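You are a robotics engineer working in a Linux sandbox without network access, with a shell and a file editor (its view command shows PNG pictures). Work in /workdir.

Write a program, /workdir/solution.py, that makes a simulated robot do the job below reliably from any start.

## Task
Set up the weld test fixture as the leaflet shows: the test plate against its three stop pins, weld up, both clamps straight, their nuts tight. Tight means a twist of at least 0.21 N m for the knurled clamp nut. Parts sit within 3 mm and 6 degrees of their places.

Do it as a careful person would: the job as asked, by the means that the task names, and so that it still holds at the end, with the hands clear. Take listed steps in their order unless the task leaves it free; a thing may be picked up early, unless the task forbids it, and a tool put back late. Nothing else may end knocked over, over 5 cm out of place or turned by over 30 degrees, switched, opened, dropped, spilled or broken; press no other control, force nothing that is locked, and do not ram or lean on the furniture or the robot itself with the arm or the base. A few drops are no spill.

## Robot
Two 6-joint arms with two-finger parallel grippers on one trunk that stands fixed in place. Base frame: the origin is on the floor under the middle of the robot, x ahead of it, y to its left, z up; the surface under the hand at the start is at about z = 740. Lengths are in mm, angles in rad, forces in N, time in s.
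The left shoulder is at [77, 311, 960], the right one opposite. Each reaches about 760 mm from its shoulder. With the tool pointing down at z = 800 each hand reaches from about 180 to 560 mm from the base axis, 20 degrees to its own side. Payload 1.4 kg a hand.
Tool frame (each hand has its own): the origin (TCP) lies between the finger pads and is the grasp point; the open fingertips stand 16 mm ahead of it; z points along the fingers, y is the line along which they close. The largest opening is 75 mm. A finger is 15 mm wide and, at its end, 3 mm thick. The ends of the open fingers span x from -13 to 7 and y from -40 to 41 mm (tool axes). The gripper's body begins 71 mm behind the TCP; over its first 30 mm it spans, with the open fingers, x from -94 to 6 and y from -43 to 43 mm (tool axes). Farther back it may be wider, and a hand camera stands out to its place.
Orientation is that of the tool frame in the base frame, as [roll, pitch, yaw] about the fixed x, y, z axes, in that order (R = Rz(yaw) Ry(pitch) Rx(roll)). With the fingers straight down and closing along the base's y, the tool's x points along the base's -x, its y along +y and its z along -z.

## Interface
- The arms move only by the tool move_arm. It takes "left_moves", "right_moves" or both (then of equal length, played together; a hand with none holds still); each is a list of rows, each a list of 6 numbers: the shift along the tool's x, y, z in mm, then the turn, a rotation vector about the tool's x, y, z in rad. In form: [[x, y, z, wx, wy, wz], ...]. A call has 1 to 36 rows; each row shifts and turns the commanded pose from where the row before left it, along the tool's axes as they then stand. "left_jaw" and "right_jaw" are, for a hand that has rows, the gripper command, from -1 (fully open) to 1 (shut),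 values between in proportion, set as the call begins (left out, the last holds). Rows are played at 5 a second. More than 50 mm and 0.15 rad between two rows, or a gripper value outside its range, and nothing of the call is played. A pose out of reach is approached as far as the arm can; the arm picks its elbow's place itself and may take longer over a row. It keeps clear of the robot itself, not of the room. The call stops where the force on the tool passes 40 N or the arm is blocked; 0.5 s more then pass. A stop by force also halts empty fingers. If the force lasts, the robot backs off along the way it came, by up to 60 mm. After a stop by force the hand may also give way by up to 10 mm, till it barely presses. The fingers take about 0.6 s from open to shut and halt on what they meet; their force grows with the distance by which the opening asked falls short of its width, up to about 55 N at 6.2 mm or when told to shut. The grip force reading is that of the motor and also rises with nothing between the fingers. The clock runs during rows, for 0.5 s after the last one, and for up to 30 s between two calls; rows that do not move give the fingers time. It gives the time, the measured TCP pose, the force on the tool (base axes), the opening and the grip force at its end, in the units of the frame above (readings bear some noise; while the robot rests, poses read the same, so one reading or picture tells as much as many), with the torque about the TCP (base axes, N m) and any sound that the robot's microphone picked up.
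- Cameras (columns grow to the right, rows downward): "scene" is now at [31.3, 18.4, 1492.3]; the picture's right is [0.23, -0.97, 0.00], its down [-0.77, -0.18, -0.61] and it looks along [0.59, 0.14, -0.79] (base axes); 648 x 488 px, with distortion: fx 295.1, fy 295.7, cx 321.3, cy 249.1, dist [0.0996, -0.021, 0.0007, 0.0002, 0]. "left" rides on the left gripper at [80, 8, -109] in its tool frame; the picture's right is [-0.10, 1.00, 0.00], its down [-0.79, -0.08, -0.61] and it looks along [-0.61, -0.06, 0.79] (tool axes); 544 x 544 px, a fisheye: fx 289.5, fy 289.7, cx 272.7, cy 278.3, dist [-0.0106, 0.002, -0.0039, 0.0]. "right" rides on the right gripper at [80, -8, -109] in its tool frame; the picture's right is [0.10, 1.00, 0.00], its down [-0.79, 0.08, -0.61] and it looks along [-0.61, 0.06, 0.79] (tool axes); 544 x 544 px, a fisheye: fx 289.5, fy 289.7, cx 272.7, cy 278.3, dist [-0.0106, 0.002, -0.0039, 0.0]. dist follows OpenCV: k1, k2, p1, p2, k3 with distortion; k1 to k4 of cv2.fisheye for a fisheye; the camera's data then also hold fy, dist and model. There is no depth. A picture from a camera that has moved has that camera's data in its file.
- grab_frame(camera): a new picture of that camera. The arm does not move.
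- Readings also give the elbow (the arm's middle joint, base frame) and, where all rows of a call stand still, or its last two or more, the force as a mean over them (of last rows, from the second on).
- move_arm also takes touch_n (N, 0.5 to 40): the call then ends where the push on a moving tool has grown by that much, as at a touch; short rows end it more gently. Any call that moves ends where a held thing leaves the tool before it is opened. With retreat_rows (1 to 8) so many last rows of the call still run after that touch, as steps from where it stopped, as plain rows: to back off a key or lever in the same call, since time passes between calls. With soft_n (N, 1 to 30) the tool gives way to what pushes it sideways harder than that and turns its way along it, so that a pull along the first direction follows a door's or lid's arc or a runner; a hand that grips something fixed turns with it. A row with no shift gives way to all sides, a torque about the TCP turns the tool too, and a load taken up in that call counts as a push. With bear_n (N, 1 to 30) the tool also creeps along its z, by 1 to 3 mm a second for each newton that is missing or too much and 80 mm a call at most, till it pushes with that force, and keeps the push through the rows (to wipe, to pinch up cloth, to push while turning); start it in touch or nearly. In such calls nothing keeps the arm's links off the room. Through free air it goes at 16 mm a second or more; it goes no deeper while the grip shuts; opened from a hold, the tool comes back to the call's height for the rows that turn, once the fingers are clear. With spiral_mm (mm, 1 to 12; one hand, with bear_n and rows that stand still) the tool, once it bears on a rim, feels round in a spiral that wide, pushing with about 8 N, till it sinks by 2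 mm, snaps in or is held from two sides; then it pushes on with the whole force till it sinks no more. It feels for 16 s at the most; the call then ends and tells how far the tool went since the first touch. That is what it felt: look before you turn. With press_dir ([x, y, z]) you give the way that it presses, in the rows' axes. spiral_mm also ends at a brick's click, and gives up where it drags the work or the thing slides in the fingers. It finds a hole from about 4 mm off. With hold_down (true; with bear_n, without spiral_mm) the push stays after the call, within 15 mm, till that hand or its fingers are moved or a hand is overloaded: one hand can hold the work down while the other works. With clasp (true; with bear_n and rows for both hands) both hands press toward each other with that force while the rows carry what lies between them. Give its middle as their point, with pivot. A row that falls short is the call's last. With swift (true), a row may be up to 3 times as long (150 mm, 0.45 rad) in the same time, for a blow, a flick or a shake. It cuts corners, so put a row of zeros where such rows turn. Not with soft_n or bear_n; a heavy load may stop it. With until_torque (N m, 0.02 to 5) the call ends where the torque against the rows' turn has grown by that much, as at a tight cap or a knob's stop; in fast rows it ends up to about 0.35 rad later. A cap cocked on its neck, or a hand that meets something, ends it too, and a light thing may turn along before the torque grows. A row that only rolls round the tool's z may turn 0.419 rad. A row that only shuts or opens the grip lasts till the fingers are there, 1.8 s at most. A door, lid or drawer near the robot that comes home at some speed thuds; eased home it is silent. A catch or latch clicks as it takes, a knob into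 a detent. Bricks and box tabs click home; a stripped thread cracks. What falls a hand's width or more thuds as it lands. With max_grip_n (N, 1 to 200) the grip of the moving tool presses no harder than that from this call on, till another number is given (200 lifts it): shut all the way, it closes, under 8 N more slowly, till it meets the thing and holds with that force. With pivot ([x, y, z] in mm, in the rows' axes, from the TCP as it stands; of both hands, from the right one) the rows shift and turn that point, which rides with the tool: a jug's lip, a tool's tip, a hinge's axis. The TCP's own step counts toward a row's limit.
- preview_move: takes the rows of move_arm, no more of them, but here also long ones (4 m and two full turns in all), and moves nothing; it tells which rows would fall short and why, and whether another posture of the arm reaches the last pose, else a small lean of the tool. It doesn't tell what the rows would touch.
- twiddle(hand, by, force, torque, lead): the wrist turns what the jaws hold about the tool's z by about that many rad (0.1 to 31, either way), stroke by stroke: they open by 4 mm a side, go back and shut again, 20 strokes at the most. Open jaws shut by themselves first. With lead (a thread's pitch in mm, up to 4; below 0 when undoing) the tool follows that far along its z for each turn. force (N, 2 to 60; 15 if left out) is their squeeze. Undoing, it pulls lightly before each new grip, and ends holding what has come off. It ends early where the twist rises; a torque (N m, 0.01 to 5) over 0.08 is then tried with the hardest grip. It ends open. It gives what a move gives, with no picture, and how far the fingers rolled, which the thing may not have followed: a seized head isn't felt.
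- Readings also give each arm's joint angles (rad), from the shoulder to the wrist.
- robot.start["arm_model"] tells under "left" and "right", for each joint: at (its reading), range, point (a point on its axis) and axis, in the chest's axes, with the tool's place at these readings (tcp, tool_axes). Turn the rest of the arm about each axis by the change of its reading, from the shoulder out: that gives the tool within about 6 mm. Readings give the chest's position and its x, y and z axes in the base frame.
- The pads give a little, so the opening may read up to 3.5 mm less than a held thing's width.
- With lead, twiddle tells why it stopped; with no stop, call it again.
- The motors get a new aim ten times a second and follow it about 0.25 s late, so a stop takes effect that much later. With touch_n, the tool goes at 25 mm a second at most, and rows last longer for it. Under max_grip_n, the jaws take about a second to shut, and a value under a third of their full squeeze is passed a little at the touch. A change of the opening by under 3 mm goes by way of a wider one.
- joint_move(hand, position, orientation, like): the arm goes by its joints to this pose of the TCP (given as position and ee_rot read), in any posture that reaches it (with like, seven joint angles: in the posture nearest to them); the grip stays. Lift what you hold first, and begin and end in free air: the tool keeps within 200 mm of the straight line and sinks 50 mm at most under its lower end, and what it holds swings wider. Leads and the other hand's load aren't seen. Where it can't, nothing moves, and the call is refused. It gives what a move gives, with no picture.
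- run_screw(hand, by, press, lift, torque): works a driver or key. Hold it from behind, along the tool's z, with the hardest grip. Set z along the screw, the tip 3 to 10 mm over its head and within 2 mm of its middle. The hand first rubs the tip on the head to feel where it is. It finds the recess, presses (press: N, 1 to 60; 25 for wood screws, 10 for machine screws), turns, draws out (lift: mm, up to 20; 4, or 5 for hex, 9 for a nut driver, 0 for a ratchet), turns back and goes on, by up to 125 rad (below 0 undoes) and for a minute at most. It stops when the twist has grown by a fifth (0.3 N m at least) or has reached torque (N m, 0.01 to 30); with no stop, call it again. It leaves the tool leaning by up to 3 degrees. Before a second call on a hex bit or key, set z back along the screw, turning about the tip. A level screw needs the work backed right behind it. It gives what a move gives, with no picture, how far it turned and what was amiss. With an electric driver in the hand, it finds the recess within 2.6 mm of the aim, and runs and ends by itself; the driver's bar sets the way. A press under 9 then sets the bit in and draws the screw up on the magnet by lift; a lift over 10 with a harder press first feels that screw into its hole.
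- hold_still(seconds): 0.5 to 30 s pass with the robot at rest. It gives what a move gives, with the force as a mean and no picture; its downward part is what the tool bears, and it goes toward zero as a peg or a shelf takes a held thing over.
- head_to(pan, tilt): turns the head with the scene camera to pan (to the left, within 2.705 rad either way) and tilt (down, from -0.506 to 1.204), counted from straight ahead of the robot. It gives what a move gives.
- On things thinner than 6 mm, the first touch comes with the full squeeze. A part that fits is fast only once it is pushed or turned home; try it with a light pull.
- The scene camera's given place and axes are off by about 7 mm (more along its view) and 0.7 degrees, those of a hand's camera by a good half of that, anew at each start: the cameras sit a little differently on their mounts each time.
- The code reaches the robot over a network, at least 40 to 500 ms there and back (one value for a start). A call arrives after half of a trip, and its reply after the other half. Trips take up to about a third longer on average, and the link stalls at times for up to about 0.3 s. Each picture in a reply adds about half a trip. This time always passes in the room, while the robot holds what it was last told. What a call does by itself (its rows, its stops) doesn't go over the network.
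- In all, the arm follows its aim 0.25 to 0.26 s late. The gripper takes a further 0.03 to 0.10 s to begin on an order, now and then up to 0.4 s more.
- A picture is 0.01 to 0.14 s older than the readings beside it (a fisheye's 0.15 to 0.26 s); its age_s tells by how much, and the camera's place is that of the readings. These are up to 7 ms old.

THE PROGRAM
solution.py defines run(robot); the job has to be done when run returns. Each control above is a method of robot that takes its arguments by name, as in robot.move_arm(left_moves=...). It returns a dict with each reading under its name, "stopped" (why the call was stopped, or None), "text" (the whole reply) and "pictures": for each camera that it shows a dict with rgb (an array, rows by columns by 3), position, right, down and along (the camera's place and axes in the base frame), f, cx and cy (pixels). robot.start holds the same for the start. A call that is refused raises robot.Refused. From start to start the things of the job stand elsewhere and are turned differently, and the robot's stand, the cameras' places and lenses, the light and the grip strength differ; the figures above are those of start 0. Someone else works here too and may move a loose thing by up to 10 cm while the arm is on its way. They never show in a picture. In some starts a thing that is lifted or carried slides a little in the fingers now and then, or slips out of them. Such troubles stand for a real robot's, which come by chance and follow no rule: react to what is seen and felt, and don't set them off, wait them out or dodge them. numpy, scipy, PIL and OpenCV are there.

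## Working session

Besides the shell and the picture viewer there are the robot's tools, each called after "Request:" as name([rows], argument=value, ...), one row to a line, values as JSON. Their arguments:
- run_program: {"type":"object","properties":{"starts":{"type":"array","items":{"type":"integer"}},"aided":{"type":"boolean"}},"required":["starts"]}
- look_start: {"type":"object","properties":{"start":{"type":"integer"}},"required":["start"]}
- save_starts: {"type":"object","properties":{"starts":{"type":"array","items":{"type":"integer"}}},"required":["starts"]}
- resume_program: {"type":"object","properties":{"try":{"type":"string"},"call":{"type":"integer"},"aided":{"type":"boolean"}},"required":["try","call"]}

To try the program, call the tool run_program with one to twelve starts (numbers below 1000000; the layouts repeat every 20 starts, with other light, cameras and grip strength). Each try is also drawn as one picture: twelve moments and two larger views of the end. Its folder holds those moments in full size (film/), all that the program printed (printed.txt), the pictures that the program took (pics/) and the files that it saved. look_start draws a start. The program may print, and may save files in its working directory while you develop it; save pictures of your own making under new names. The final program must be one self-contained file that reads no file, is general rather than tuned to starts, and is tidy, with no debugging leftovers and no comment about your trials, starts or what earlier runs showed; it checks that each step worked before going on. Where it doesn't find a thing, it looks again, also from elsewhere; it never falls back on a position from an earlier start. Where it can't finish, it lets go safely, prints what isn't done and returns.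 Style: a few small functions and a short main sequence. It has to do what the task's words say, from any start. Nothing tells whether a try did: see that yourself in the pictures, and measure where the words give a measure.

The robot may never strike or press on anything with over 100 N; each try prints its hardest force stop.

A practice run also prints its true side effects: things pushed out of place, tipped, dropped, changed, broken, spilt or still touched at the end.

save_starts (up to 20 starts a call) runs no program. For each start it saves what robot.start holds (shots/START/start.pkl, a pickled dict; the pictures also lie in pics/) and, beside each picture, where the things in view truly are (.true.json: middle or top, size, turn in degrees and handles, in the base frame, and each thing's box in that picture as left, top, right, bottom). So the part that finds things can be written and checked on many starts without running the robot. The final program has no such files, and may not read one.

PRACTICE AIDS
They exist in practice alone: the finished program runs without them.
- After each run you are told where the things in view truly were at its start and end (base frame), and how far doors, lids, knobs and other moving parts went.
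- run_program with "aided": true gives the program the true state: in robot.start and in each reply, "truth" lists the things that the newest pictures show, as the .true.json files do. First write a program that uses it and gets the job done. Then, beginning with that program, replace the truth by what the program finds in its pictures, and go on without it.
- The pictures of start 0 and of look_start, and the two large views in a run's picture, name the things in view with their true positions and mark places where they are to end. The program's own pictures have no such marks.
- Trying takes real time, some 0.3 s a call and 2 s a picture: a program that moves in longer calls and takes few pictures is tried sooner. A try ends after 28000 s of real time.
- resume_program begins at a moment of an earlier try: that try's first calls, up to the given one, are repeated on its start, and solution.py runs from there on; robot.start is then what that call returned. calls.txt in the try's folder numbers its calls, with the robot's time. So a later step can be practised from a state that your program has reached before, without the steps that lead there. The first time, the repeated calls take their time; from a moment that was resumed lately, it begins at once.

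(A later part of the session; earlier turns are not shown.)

Request:
run_program(starts=[88,90,91,92,93,94,95,97,82,87,99,98])

```text
start 88: the program ran to its end; ended at 2185 s after 941 calls; force stops 5, the hardest at 56 N; side effects: none; picture: runs/021_start88/film.png
truly, at the start (base frame, mm): rest button middle [413.0, 320.0, 763.0], turned -101.0 degrees; rest button middle [405.0, 279.0, 763.0], turned -101.0 degrees; rest button middle [397.0, 238.0, 763.0], turned -101.0 degrees; stop pin middle [388.0, 197.0, 767.0], turned -101.0 degrees; stop pin middle [462.0, 310.0, 767.0], turned -101.0 degrees; stop pin middle [454.0, 269.0, 767.0], turned -101.0 degrees; heel post middle [446.0, 228.0, 769.0], turned -101.0 degrees; heel post middle [437.0, 187.0, 769.0], turned -101.0 degrees; welded test plate middle [592.0, 307.0, 747.0], turned -86.0 degrees; strap clamp middle [448.0, -117.0, 746.0], turned -101.0 degrees; thick washer middle [362.0, -183.0, 744.0], turned -51.0 degrees; strap clamp middle [552.0, -217.0, 746.0], turned -96.0 degrees; thick washer middle [583.0, -303.0, 744.0], turned -121.0 degrees; spark shield middle [656.0, -250.0, 785.0], turned -79.0 degrees; knurled clamp nut middle [440.0, -386.0, 750.0], turned 26.0 degrees; knurled clamp nut middle [554.0, -356.0, 750.0], turned -4.0 degrees
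truly, at the end (base frame, mm): rest button middle [557.0, 40.0, 763.0], turned -114.0 degrees; rest button middle [557.0, -40.0, 763.0], turned -131.0 degrees; stop pin middle [547.0, 63.0, 767.0], turned -106.0 degrees; stop pin middle [599.0, 26.0, 768.0], turned -91.0 degrees; stop pin middle [598.0, -26.0, 767.0], turned -126.0 degrees; heel post middle [566.0, 106.0, 769.0], turned -146.0 degrees; heel post middle [566.0, -106.0, 769.0], turned -108.0 degrees; welded test plate middle [567.0, 0.0, 783.0], turned -92.0 degrees; strap clamp middle [566.0, 79.0, 794.0], turned 90.0 degrees; thick washer middle [566.0, 78.0, 804.0], turned -21.0 degrees; strap clamp middle [566.0, -80.0, 794.0], turned -89.0 degrees; thick washer middle [566.0, -77.0, 804.0], turned -105.0 degrees; spark shield middle [637.0, 0.0, 799.0], turned 90.0 degrees; knurled clamp nut middle [566.0, 78.0, 818.0], turned 31.0 degrees; knurled clamp nut middle [566.0, -78.0, 818.0], turned -31.0 degrees; pin rack middle [425.0, 254.0, 751.0], turned -101.0 degrees
Trying again: the clamp is not where it was.
Trying again: the clamp is not where it was.
The fixture is set up.

start 90: the program ran to its end; ended at 2695 s after 1165 calls; force stops 0; side effects: none; picture: runs/021_start90/film.png
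truly, at the start (base frame, mm): rest button middle [503.0, 313.0, 763.0], turned -85.0 degrees; rest button middle [506.0, 272.0, 763.0], turned -85.0 degrees; rest button middle [510.0, 230.0, 763.0], turned -85.0 degrees; stop pin middle [513.0, 188.0, 767.0], turned -85.0 degrees; stop pin middle [553.0, 317.0, 767.0], turned -85.0 degrees; stop pin middle [556.0, 276.0, 767.0], turned -85.0 degrees; heel post middle [560.0, 234.0, 769.0], turned -85.0 degrees; heel post middle [563.0, 192.0, 769.0], turned -85.0 degrees; welded test plate middle [651.0, 249.0, 747.0], turned -77.0 degrees; strap clamp middle [429.0, -109.0, 746.0], turned -87.0 degrees; thick washer middle [365.0, -258.0, 744.0], turned -58.0 degrees; strap clamp middle [504.0, -208.0, 746.0], turned -59.0 degrees; thick washer middle [584.0, -311.0, 744.0], turned -70.0 degrees; spark shield middle [660.0, -280.0, 785.0], turned -75.0 degrees; knurled clamp nut middle [389.0, -330.0, 750.0], turned 17.0 degrees; knurled clamp nut middle [586.0, -424.0, 750.0], turned -25.0 degrees
truly, at the end (base frame, mm): rest button middle [557.0, 40.0, 763.0], turned -68.0 degrees; stop pin middle [599.0, -26.0, 767.0], turned -110.0 degrees; stop pin middle [599.0, 26.0, 768.0], turned -73.0 degrees; stop pin middle [547.0, 62.0, 767.0], turned -85.0 degrees; heel post middle [565.0, -106.0, 769.0], turned -60.0 degrees; heel post middle [566.0, 106.0, 769.0], turned -128.0 degrees; welded test plate middle [567.0, 0.0, 783.0], turned -92.0 degrees; strap clamp middle [567.0, 80.0, 794.0], turned 89.0 degrees; thick washer middle [565.0, -78.0, 804.0], turned -46.0 degrees; strap clamp middle [567.0, -79.0, 794.0], turned -89.0 degrees; thick washer middle [566.0, 78.0, 804.0], turned -18.0 degrees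; spark shield middle [637.0, -1.0, 799.0], turned 90.0 degrees; knurled clamp nut middle [566.0, 78.0, 818.0], turned -27.0 degrees; knurled clamp nut middle [566.0, -78.0, 818.0], turned -39.0 degrees; pin rack middle [533.0, 252.0, 751.0], turned -86.0 degrees
Trying again: the washer is not where it was.
Trying again: the washer has shifted in the fingers.
Trying again: the washer has shifted in the fingers.
Trying again: the washer is not where it was.
Trying again: the washer is not where it was.
Trying again: the nut is not where it was.
Trying again: the shield has missed its slot.
The fixture is set up.

start 91: the program ran to its end; ended at 2272 s after 864 calls; force stops 0; side effects: none; picture: runs/021_start91/film.png
truly, at the start (base frame, mm): rest button middle [391.0, 328.0, 763.0], turned -54.0 degrees; rest button middle [415.0, 294.0, 763.0], turned -54.0 degrees; rest button middle [440.0, 260.0, 763.0], turned -54.0 degrees; stop pin middle [464.0, 226.0, 767.0], turned -54.0 degrees; stop pin middle [431.0, 358.0, 767.0], turned -54.0 degrees; stop pin middle [456.0, 323.0, 767.0], turned -54.0 degrees; heel post middle [480.0, 289.0, 769.0], turned -54.0 degrees; heel post middle [505.0, 255.0, 769.0], turned -54.0 degrees; welded test plate middle [597.0, 265.0, 747.0], turned -104.0 degrees; strap clamp middle [381.0, -175.0, 746.0], turned -60.0 degrees; thick washer middle [494.0, -332.0, 744.0], turned -60.0 degrees; strap clamp middle [461.0, -163.0, 746.0], turned -73.0 degrees; thick washer middle [577.0, -310.0, 744.0], turned -90.0 degrees; spark shield middle [656.0, -260.0, 785.0], turned -68.0 degrees; knurled clamp nut middle [439.0, -309.0, 750.0], turned 17.0 degrees; knurled clamp nut middle [545.0,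 -371.0, 750.0], turned 16.0 degrees
truly, at the end (base frame, mm): rest button middle [557.0, -40.0, 763.0], turned -102.0 degrees; rest button middle [557.0, 40.0, 763.0], turned -53.0 degrees; stop pin middle [599.0, -26.0, 767.0], turned -76.0 degrees; stop pin middle [599.0, 26.0, 768.0], turned -49.0 degrees; stop pin middle [547.0, 63.0, 768.0], turned -66.0 degrees; heel post middle [565.0, -106.0, 769.0], turned -42.0 degrees; heel post middle [566.0, 106.0, 769.0], turned -102.0 degrees; welded test plate middle [567.0, 0.0, 783.0], turned 89.0 degrees; strap clamp middle [567.0, -79.0, 794.0], turned -87.0 degrees; thick washer middle [567.0, 78.0, 804.0], turned -18.0 degrees; strap clamp middle [567.0, 80.0, 794.0], turned 90.0 degrees; thick washer middle [566.0, -77.0, 804.0], turned -67.0 degrees; spark shield middle [637.0, -1.0, 799.0], turned 90.0 degrees; knurled clamp nut middle [566.0, 78.0, 818.0], turned -6.0 degrees; knurled clamp nut middle [566.0, -78.0, 818.0], turned 5.0 degrees; pin rack middle [448.0, 292.0, 751.0], turned -54.0 degrees
The fixture is set up.

start 92: the program ran to its end; ended at 2107 s after 981 calls; force stops 0; side effects: none; picture: runs/021_start92/film.png
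truly, at the start (base frame, mm): rest button middle [375.0, 319.0, 763.0], turned -69.0 degrees; rest button middle [390.0, 280.0, 763.0], turned -69.0 degrees; rest button middle [405.0, 241.0, 763.0], turned -69.0 degrees; stop pin middle [421.0, 202.0, 767.0], turned -69.0 degrees; stop pin middle [421.0, 337.0, 767.0], turned -69.0 degrees; stop pin middle [436.0, 298.0, 767.0], turned -69.0 degrees; heel post middle [452.0, 259.0, 769.0], turned -69.0 degrees; heel post middle [467.0, 220.0, 769.0], turned -69.0 degrees; welded test plate middle [667.0, 303.0, 747.0], turned -65.0 degrees; strap clamp middle [461.0, -175.0, 746.0], turned -97.0 degrees; thick washer middle [383.0, -271.0, 744.0], turned -85.0 degrees; strap clamp middle [524.0, -207.0, 746.0], turned -69.0 degrees; thick washer middle [620.0, -172.0, 744.0], turned -59.0 degrees; spark shield middle [653.0, -295.0, 785.0], turned -76.0 degrees; knurled clamp nut middle [384.0, -372.0, 750.0], turned -18.0 degrees; knurled clamp nut middle [526.0, -357.0, 750.0], turned -7.0 degrees
truly, at the end (base frame, mm): rest button middle [557.0, -40.0, 763.0], turned -103.0 degrees; rest button middle [557.0, 40.0, 763.0], turned -103.0 degrees; stop pin middle [599.0, -26.0, 768.0], turned -90.0 degrees; stop pin middle [547.0, 62.0, 767.0], turned -54.0 degrees; heel post middle [566.0, -106.0, 769.0], turned -54.0 degrees; heel post middle [566.0, 106.0, 769.0], turned -108.0 degrees; welded test plate middle [567.0, -1.0, 783.0], turned -92.0 degrees; strap clamp middle [566.0, 80.0, 794.0], turned 90.0 degrees; thick washer middle [567.0, 77.0, 804.0], turned -49.0 degrees; strap clamp middle [566.0, -80.0, 794.0], turned -87.0 degrees; thick washer middle [565.0, -77.0, 804.0], turned 6.0 degrees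; spark shield middle [637.0, 1.0, 799.0], turned 90.0 degrees; knurled clamp nut middle [566.0, 78.0, 818.0], turned -30.0 degrees; knurled clamp nut middle [566.0, -78.0, 818.0], turned 149.0 degrees; pin rack middle [421.0, 269.0, 751.0], turned -69.0 degrees
Trying again: the nut is not where it was.
The fixture is set up.

start 93: the program ran to its end; ended at 2807 s after 1195 calls; force stops 0; side effects: none; picture: runs/021_start93/film.png
truly, at the start (base frame, mm): rest button middle [446.0, 308.0, 763.0], turned -99.0 degrees; rest button middle [439.0, 266.0, 763.0], turned -99.0 degrees; rest button middle [433.0, 225.0, 763.0], turned -99.0 degrees; stop pin middle [427.0, 183.0, 767.0], turned -99.0 degrees; stop pin middle [495.0, 300.0, 767.0], turned -99.0 degrees; stop pin middle [489.0, 259.0, 767.0], turned -99.0 degrees; heel post middle [482.0, 217.0, 769.0], turned -99.0 degrees; heel post middle [476.0, 176.0, 769.0], turned -99.0 degrees; welded test plate middle [680.0, 283.0, 747.0], turned -49.0 degrees; strap clamp middle [528.0, -113.0, 746.0], turned -50.0 degrees; thick washer middle [526.0, -182.0, 744.0], turned -104.0 degrees; strap clamp middle [610.0, -182.0, 746.0], turned -78.0 degrees; thick washer middle [586.0, -265.0, 744.0], turned -82.0 degrees; spark shield middle [713.0, -232.0, 785.0], turned -63.0 degrees; knurled clamp nut middle [461.0, -328.0, 750.0], turned -11.0 degrees; knurled clamp nut middle [532.0, -300.0, 750.0], turned -19.0 degrees
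truly, at the end (base frame, mm): stop pin middle [597.0, 113.0, 767.0], turned -60.0 degrees; stop pin middle [649.0, 24.0, 767.0], turned -126.0 degrees; heel post middle [616.0, 156.0, 769.0], turned -132.0 degrees; heel post middle [616.0, -56.0, 769.0], turned -96.0 degrees; welded test plate middle [617.0, 50.0, 783.0], turned -92.0 degrees; strap clamp middle [616.0, -29.0, 794.0], turned -89.0 degrees; thick washer middle [617.0, 128.0, 804.0], turned -81.0 degrees; strap clamp middle [617.0, 129.0, 794.0], turned 90.0 degrees; thick washer middle [615.0, -28.0, 804.0], turned -60.0 degrees; spark shield middle [689.0, 51.0, 806.0], turned 89.0 degrees; knurled clamp nut middle [616.0, 128.0, 818.0], turned 0.0 degrees; knurled clamp nut middle [616.0, -28.0, 818.0], turned -45.0 degrees; pin rack middle [461.0, 242.0, 751.0], turned -99.0 degrees
Trying again: the shield does not stand plumb in its slot.
Trying again: the shield is not to be found.
Trying again: the shield is not to be found.
Trying again: the shield is not to be found.
Trying again: the shield is not to be found.
Stopped: the shield could not be set. Not done: shield

start 94: the program ran to its end; ended at 2417 s after 994 calls; force stops 0; side effects: none; picture: runs/021_start94/film.png
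truly, at the start (base frame, mm): rest button middle [404.0, 318.0, 763.0], turned -101.0 degrees; rest button middle [396.0, 276.0, 763.0], turned -101.0 degrees; rest button middle [387.0, 235.0, 763.0], turned -101.0 degrees; stop pin middle [379.0, 194.0, 767.0], turned -101.0 degrees; stop pin middle [453.0, 308.0, 767.0], turned -101.0 degrees; stop pin middle [445.0, 267.0, 767.0], turned -101.0 degrees; heel post middle [436.0, 225.0, 769.0], turned -101.0 degrees; heel post middle [428.0, 184.0, 769.0], turned -101.0 degrees; welded test plate middle [645.0, 221.0, 747.0], turned -63.0 degrees; strap clamp middle [477.0, -175.0, 746.0], turned -113.0 degrees; thick washer middle [575.0, -354.0, 744.0], turned -61.0 degrees; strap clamp middle [554.0, -235.0, 746.0], turned -85.0 degrees; thick washer middle [519.0, -343.0, 744.0], turned -97.0 degrees; spark shield middle [642.0, -272.0, 785.0], turned -84.0 degrees; knurled clamp nut middle [420.0, -269.0, 750.0], turned -10.0 degrees; knurled clamp nut middle [449.0, -359.0, 750.0], turned 22.0 degrees
truly, at the end (base frame, mm): rest button middle [557.0, 40.0, 763.0], turned -75.0 degrees; rest button middle [557.0, -40.0, 763.0], turned -126.0 degrees; stop pin middle [547.0, 62.0, 767.0], turned -108.0 degrees; stop pin middle [599.0, 26.0, 768.0], turned -91.0 degrees; stop pin middle [599.0, -26.0, 767.0], turned -126.0 degrees; heel post middle [566.0, 106.0, 769.0], turned -145.0 degrees; heel post middle [566.0, -106.0, 769.0], turned -102.0 degrees; welded test plate middle [567.0, 0.0, 783.0], turned -91.0 degrees; strap clamp middle [567.0, 79.0, 794.0], turned 97.0 degrees; thick washer middle [566.0, -77.0, 804.0], turned -34.0 degrees; strap clamp middle [566.0, -79.0, 794.0], turned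 -89.0 degrees; thick washer middle [567.0, 78.0, 804.0], turned -54.0 degrees; spark shield middle [636.0, -1.0, 799.0], turned 90.0 degrees; knurled clamp nut middle [566.0, 78.0, 818.0], turned -17.0 degrees; knurled clamp nut middle [566.0, -78.0, 818.0], turned 11.0 degrees; pin rack middle [416.0, 251.0, 751.0], turned -101.0 degrees
Trying again: the plate is not where it was.
Trying again: the plate is not where it was.
Trying again: the plate is not where it was.
The fixture is set up.

start 95: the program ran to its end; ended at 1961 s after 914 calls; force stops 0; side effects: none; picture: runs/021_start95/film.png
truly, at the start (base frame, mm): rest button middle [402.0, 319.0, 763.0], turned -75.0 degrees; rest button middle [412.0, 278.0, 763.0], turned -75.0 degrees; rest button middle [423.0, 237.0, 763.0], turned -75.0 degrees; stop pin middle [434.0, 197.0, 767.0], turned -75.0 degrees; stop pin middle [450.0, 331.0, 767.0], turned -75.0 degrees; stop pin middle [461.0, 291.0, 767.0], turned -75.0 degrees; heel post middle [471.0, 250.0, 769.0], turned -75.0 degrees; heel post middle [482.0, 209.0, 769.0], turned -75.0 degrees; welded test plate middle [640.0, 220.0, 747.0], turned -88.0 degrees; strap clamp middle [445.0, -108.0, 746.0], turned -108.0 degrees; thick washer middle [389.0, -210.0, 744.0], turned -113.0 degrees; strap clamp middle [450.0, -211.0, 746.0], turned -89.0 degrees; thick washer middle [540.0, -263.0, 744.0], turned -118.0 degrees; spark shield middle [689.0, -261.0, 785.0], turned -86.0 degrees; knurled clamp nut middle [432.0, -331.0, 750.0], turned 8.0 degrees; knurled clamp nut middle [580.0, -406.0, 750.0], turned -4.0 degrees
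truly, at the end (base frame, mm): rest button middle [557.0, -40.0, 763.0], turned -120.0 degrees; rest button middle [557.0, 40.0, 763.0], turned -120.0 degrees; stop pin middle [599.0, -26.0, 767.0], turned -96.0 degrees; stop pin middle [599.0, 26.0, 768.0], turned -121.0 degrees; stop pin middle [547.0, 62.0, 768.0], turned -66.0 degrees; heel post middle [566.0, -106.0, 769.0], turned -60.0 degrees; heel post middle [566.0, 106.0, 769.0], turned -114.0 degrees; welded test plate middle [567.0, 0.0, 783.0], turned -91.0 degrees; strap clamp middle [567.0, 79.0, 794.0], turned 89.0 degrees; thick washer middle [567.0, 77.0, 804.0], turned -80.0 degrees; strap clamp middle [567.0, -79.0, 794.0], turned -88.0 degrees; thick washer middle [565.0, -77.0, 804.0], turned -102.0 degrees; spark shield middle [637.0, -1.0, 799.0], turned -90.0 degrees; knurled clamp nut middle [566.0, 78.0, 818.0], turned -14.0 degrees; knurled clamp nut middle [566.0, -78.0, 818.0], turned -19.0 degrees; pin rack middle [442.0, 264.0, 751.0], turned -75.0 degrees
The fixture is set up.

start 97: the program ran to its end; ended at 2325 s after 1246 calls; force stops 0; side effects: none; picture: runs/021_start97/film.png
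truly, at the start (base frame, mm): rest button middle [479.0, 296.0, 763.0], turned -116.0 degrees; rest button middle [461.0, 258.0, 763.0], turned -116.0 degrees; rest button middle [442.0, 220.0, 763.0], turned -116.0 degrees; stop pin middle [424.0, 182.0, 767.0], turned -116.0 degrees; stop pin middle [524.0, 274.0, 767.0], turned -116.0 degrees; stop pin middle [506.0, 236.0, 767.0], turned -116.0 degrees; heel post middle [487.0, 198.0, 769.0], turned -116.0 degrees; heel post middle [469.0, 161.0, 769.0], turned -116.0 degrees; welded test plate middle [635.0, 260.0, 747.0], turned -74.0 degrees; strap clamp middle [387.0, -153.0, 746.0], turned -80.0 degrees; thick washer middle [566.0, -342.0, 744.0], turned -57.0 degrees; strap clamp middle [468.0, -134.0, 746.0], turned -65.0 degrees; thick washer middle [678.0, -176.0, 744.0], turned -114.0 degrees; spark shield middle [669.0, -298.0, 785.0], turned -101.0 degrees; knurled clamp nut middle [408.0, -350.0, 750.0], turned -32.0 degrees; knurled clamp nut middle [506.0, -373.0, 750.0], turned 21.0 degrees
truly, at the end (base frame, mm): rest button middle [557.0, 40.0, 763.0], turned -108.0 degrees; rest button middle [557.0, -40.0, 763.0], turned -132.0 degrees; stop pin middle [547.0, 63.0, 767.0], turned -115.0 degrees; stop pin middle [599.0, 26.0, 768.0], turned -163.0 degrees; stop pin middle [598.0, -26.0, 767.0], turned -133.0 degrees; heel post middle [566.0, 106.0, 769.0], turned -156.0 degrees; heel post middle [566.0, -106.0, 769.0], turned -120.0 degrees; welded test plate middle [567.0, 0.0, 783.0], turned -92.0 degrees; strap clamp middle [567.0, -79.0, 794.0], turned -90.0 degrees; thick washer middle [566.0, 78.0, 804.0], turned -18.0 degrees; strap clamp middle [567.0, 80.0, 794.0], turned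 88.0 degrees; thick washer middle [566.0, -77.0, 804.0], turned -62.0 degrees; spark shield middle [637.0, -1.0, 799.0], turned -90.0 degrees; knurled clamp nut middle [566.0, 78.0, 818.0], turned -59.0 degrees; knurled clamp nut middle [566.0, -78.0, 818.0], turned 12.0 degrees; pin rack middle [474.0, 228.0, 751.0], turned -116.0 degrees
Trying again: the clamp is not where it was.
Trying again: the washer does not go in.
The fixture is set up.

start 82: the program ran to its end; ended at 2499 s after 1043 calls; force stops 0; side effects: none; picture: runs/021_start82/film.png
truly, at the start (base frame, mm): rest button middle [395.0, 353.0, 763.0], turned -86.0 degrees; rest button middle [398.0, 311.0, 763.0], turned -86.0 degrees; rest button middle [400.0, 269.0, 763.0], turned -86.0 degrees; stop pin middle [403.0, 227.0, 767.0], turned -86.0 degrees; stop pin middle [445.0, 356.0, 767.0], turned -86.0 degrees; stop pin middle [447.0, 314.0, 767.0], turned -86.0 degrees; heel post middle [450.0, 272.0, 769.0], turned -86.0 degrees; heel post middle [453.0, 231.0, 769.0], turned -86.0 degrees; welded test plate middle [604.0, 208.0, 747.0], turned -86.0 degrees; strap clamp middle [382.0, -170.0, 746.0], turned -58.0 degrees; thick washer middle [572.0, -204.0, 744.0], turned -69.0 degrees; strap clamp middle [486.0, -231.0, 746.0], turned -76.0 degrees; thick washer middle [491.0, -309.0, 744.0], turned -97.0 degrees; spark shield middle [659.0, -274.0, 785.0], turned -64.0 degrees; knurled clamp nut middle [425.0, -350.0, 750.0], turned -31.0 degrees; knurled clamp nut middle [562.0, -368.0, 750.0], turned -13.0 degrees
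truly, at the end (base frame, mm): rest button middle [557.0, -40.0, 763.0], turned -144.0 degrees; rest button middle [557.0, 40.0, 763.0], turned -118.0 degrees; stop pin middle [599.0, 26.0, 768.0], turned -145.0 degrees; stop pin middle [547.0, 62.0, 767.0], turned -66.0 degrees; heel post middle [566.0, -106.0, 769.0], turned -133.0 degrees; heel post middle [566.0, 106.0, 769.0], turned -132.0 degrees; welded test plate middle [567.0, 0.0, 783.0], turned -92.0 degrees; strap clamp middle [567.0, -79.0, 794.0], turned -90.0 degrees; thick washer middle [565.0, -78.0, 804.0], turned -58.0 degrees; strap clamp middle [567.0, 80.0, 794.0], turned 88.0 degrees; thick washer middle [566.0, 78.0, 804.0], turned -65.0 degrees; spark shield middle [671.0, 12.0, 762.0], turned 92.0 degrees; knurled clamp nut middle [566.0, -78.0, 818.0], turned -55.0 degrees; knurled clamp nut middle [566.0, 78.0, 818.0], turned -41.0 degrees; pin rack middle [424.0, 292.0, 751.0], turned -86.0 degrees
Trying again: the shield is not where it was.
Trying again: the shield is not to be found.
Trying again: the shield is not to be found.
Trying again: the shield is not to be found.
Trying again: the shield is not to be found.
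Stopped: the shield could not be set. Not done: shield

start 87: the program ran to its end; ended at 1952 s after 867 calls; force stops 0; side effects: none; picture: runs/021_start87/film.png
truly, at the start (base frame, mm): rest button middle [441.0, 333.0, 763.0], turned -75.0 degrees; rest button middle [452.0, 292.0, 763.0], turned -75.0 degrees; rest button middle [463.0, 252.0, 763.0], turned -75.0 degrees; stop pin middle [473.0, 211.0, 767.0], turned -75.0 degrees; stop pin middle [490.0, 346.0, 767.0], turned -75.0 degrees; stop pin middle [500.0, 305.0, 767.0], turned -75.0 degrees; heel post middle [511.0, 264.0, 769.0], turned -75.0 degrees; heel post middle [522.0, 224.0, 769.0], turned -75.0 degrees; welded test plate middle [640.0, 220.0, 747.0], turned -113.0 degrees; strap clamp middle [449.0, -209.0, 746.0], turned -77.0 degrees; thick washer middle [465.0, -288.0, 744.0], turned -109.0 degrees; strap clamp middle [535.0, -195.0, 746.0], turned -86.0 degrees; thick washer middle [565.0, -339.0, 744.0], turned -127.0 degrees; spark shield middle [635.0, -279.0, 785.0], turned -101.0 degrees; knurled clamp nut middle [455.0, -354.0, 750.0], turned -36.0 degrees; knurled clamp nut middle [557.0, -405.0, 750.0], turned -27.0 degrees
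truly, at the end (base frame, mm): rest button middle [557.0, -40.0, 763.0], turned -120.0 degrees; rest button middle [557.0, 40.0, 763.0], turned -59.0 degrees; stop pin middle [599.0, -26.0, 767.0], turned -102.0 degrees; stop pin middle [599.0, 26.0, 768.0], turned -127.0 degrees; stop pin middle [547.0, 62.0, 767.0], turned -84.0 degrees; heel post middle [566.0, -106.0, 769.0], turned -48.0 degrees; heel post middle [566.0, 106.0, 769.0], turned -120.0 degrees; welded test plate middle [567.0, -1.0, 783.0], turned 88.0 degrees; strap clamp middle [567.0, 80.0, 794.0], turned 88.0 degrees; thick washer middle [566.0, 78.0, 804.0], turned -73.0 degrees; strap clamp middle [565.0, -80.0, 794.0], turned -91.0 degrees; thick washer middle [565.0, -77.0, 804.0], turned -105.0 degrees; spark shield middle [637.0, 0.0, 799.0], turned -90.0 degrees; knurled clamp nut middle [566.0, 78.0, 818.0], turned -40.0 degrees; knurled clamp nut middle [566.0, -78.0, 818.0], turned -30.0 degrees; pin rack middle [481.0, 278.0, 751.0], turned -75.0 degrees
The fixture is set up.

start 99: the program ran to its end; ended at 2049 s after 916 calls; force stops 0; side effects: none; picture: runs/021_start99/film.png
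truly, at the start (base frame, mm): rest button middle [472.0, 342.0, 763.0], turned -109.0 degrees; rest button middle [458.0, 302.0, 763.0], turned -109.0 degrees; rest button middle [445.0, 263.0, 763.0], turned -109.0 degrees; stop pin middle [431.0, 223.0, 767.0], turned -109.0 degrees; stop pin middle [519.0, 326.0, 767.0], turned -109.0 degrees; stop pin middle [506.0, 286.0, 767.0], turned -109.0 degrees; heel post middle [492.0, 246.0, 769.0], turned -109.0 degrees; heel post middle [478.0, 207.0, 769.0], turned -109.0 degrees; welded test plate middle [699.0, 274.0, 747.0], turned -79.0 degrees; strap clamp middle [542.0, -166.0, 746.0], turned -77.0 degrees; thick washer middle [479.0, -197.0, 744.0], turned -78.0 degrees; strap clamp middle [601.0, -183.0, 746.0], turned -90.0 degrees; thick washer middle [599.0, -289.0, 744.0], turned -116.0 degrees; spark shield middle [700.0, -267.0, 785.0], turned -85.0 degrees; knurled clamp nut middle [412.0, -264.0, 750.0], turned -10.0 degrees; knurled clamp nut middle [487.0, -278.0, 750.0], turned 16.0 degrees
truly, at the end (base frame, mm): rest button middle [607.0, 90.0, 763.0], turned -101.0 degrees; rest button middle [607.0, 10.0, 763.0], turned -132.0 degrees; stop pin middle [597.0, 113.0, 767.0], turned -156.0 degrees; stop pin middle [649.0, 76.0, 768.0], turned -96.0 degrees; stop pin middle [649.0, 24.0, 767.0], turned -126.0 degrees; heel post middle [616.0, 156.0, 769.0], turned -156.0 degrees; heel post middle [616.0, -56.0, 769.0], turned -102.0 degrees; welded test plate middle [617.0, 49.0, 783.0], turned -93.0 degrees; strap clamp middle [617.0, 129.0, 794.0], turned 91.0 degrees; thick washer middle [616.0, 128.0, 804.0], turned -43.0 degrees; strap clamp middle [616.0, -30.0, 794.0], turned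 -90.0 degrees; thick washer middle [616.0, -27.0, 804.0], turned -104.0 degrees; spark shield middle [688.0, 49.0, 799.0], turned 90.0 degrees; knurled clamp nut middle [616.0, 128.0, 818.0], turned -19.0 degrees; knurled clamp nut middle [616.0, -28.0, 818.0], turned -20.0 degrees; pin rack middle [475.0, 274.0, 751.0], turned -109.0 degrees
Trying again: the clamp is not where it was.
The fixture is set up.

start 98: the program ran to its end; ended at 2196 s after 991 calls; force stops 0; side effects: none; picture: runs/021_start98/film.png
truly, at the start (base frame, mm): rest button middle [372.0, 297.0, 763.0], turned -68.0 degrees; rest button middle [387.0, 258.0, 763.0], turned -68.0 degrees; rest button middle [403.0, 219.0, 763.0], turned -68.0 degrees; stop pin middle [419.0, 180.0, 767.0], turned -68.0 degrees; stop pin middle [418.0, 316.0, 767.0], turned -68.0 degrees; stop pin middle [434.0, 277.0, 767.0], turned -68.0 degrees; heel post middle [450.0, 238.0, 769.0], turned -68.0 degrees; heel post middle [465.0, 199.0, 769.0], turned -68.0 degrees; welded test plate middle [583.0, 313.0, 747.0], turned -60.0 degrees; strap clamp middle [449.0, -194.0, 746.0], turned -72.0 degrees; thick washer middle [503.0, -335.0, 744.0], turned -127.0 degrees; strap clamp middle [540.0, -220.0, 746.0], turned -76.0 degrees; thick washer middle [549.0, -317.0, 744.0], turned -97.0 degrees; spark shield middle [620.0, -247.0, 785.0], turned -93.0 degrees; knurled clamp nut middle [438.0, -410.0, 750.0], turned 38.0 degrees; knurled clamp nut middle [687.0, -245.0, 750.0], turned -35.0 degrees
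truly, at the end (base frame, mm): rest button middle [557.0, -40.0, 763.0], turned -108.0 degrees; rest button middle [557.0, 40.0, 763.0], turned -102.0 degrees; stop pin middle [598.0, -26.0, 767.0], turned -85.0 degrees; stop pin middle [599.0, 26.0, 768.0], turned -56.0 degrees; stop pin middle [547.0, 63.0, 767.0], turned -48.0 degrees; heel post middle [566.0, -106.0, 769.0], turned -42.0 degrees; heel post middle [566.0, 106.0, 769.0], turned -102.0 degrees; welded test plate middle [567.0, -1.0, 783.0], turned -93.0 degrees; strap clamp middle [567.0, 80.0, 794.0], turned 90.0 degrees; thick washer middle [566.0, 78.0, 804.0], turned -94.0 degrees; strap clamp middle [566.0, -79.0, 794.0], turned -90.0 degrees; thick washer middle [565.0, -78.0, 804.0], turned -71.0 degrees; spark shield middle [634.0, 1.0, 799.0], turned -90.0 degrees; knurled clamp nut middle [566.0, 78.0, 818.0], turned 36.0 degrees; knurled clamp nut middle [566.0, -78.0, 818.0], turned -72.0 degrees; pin rack middle [419.0, 248.0, 751.0], turned -68.0 degrees
Trying again: the plate is not where it was.
The fixture is set up.
```

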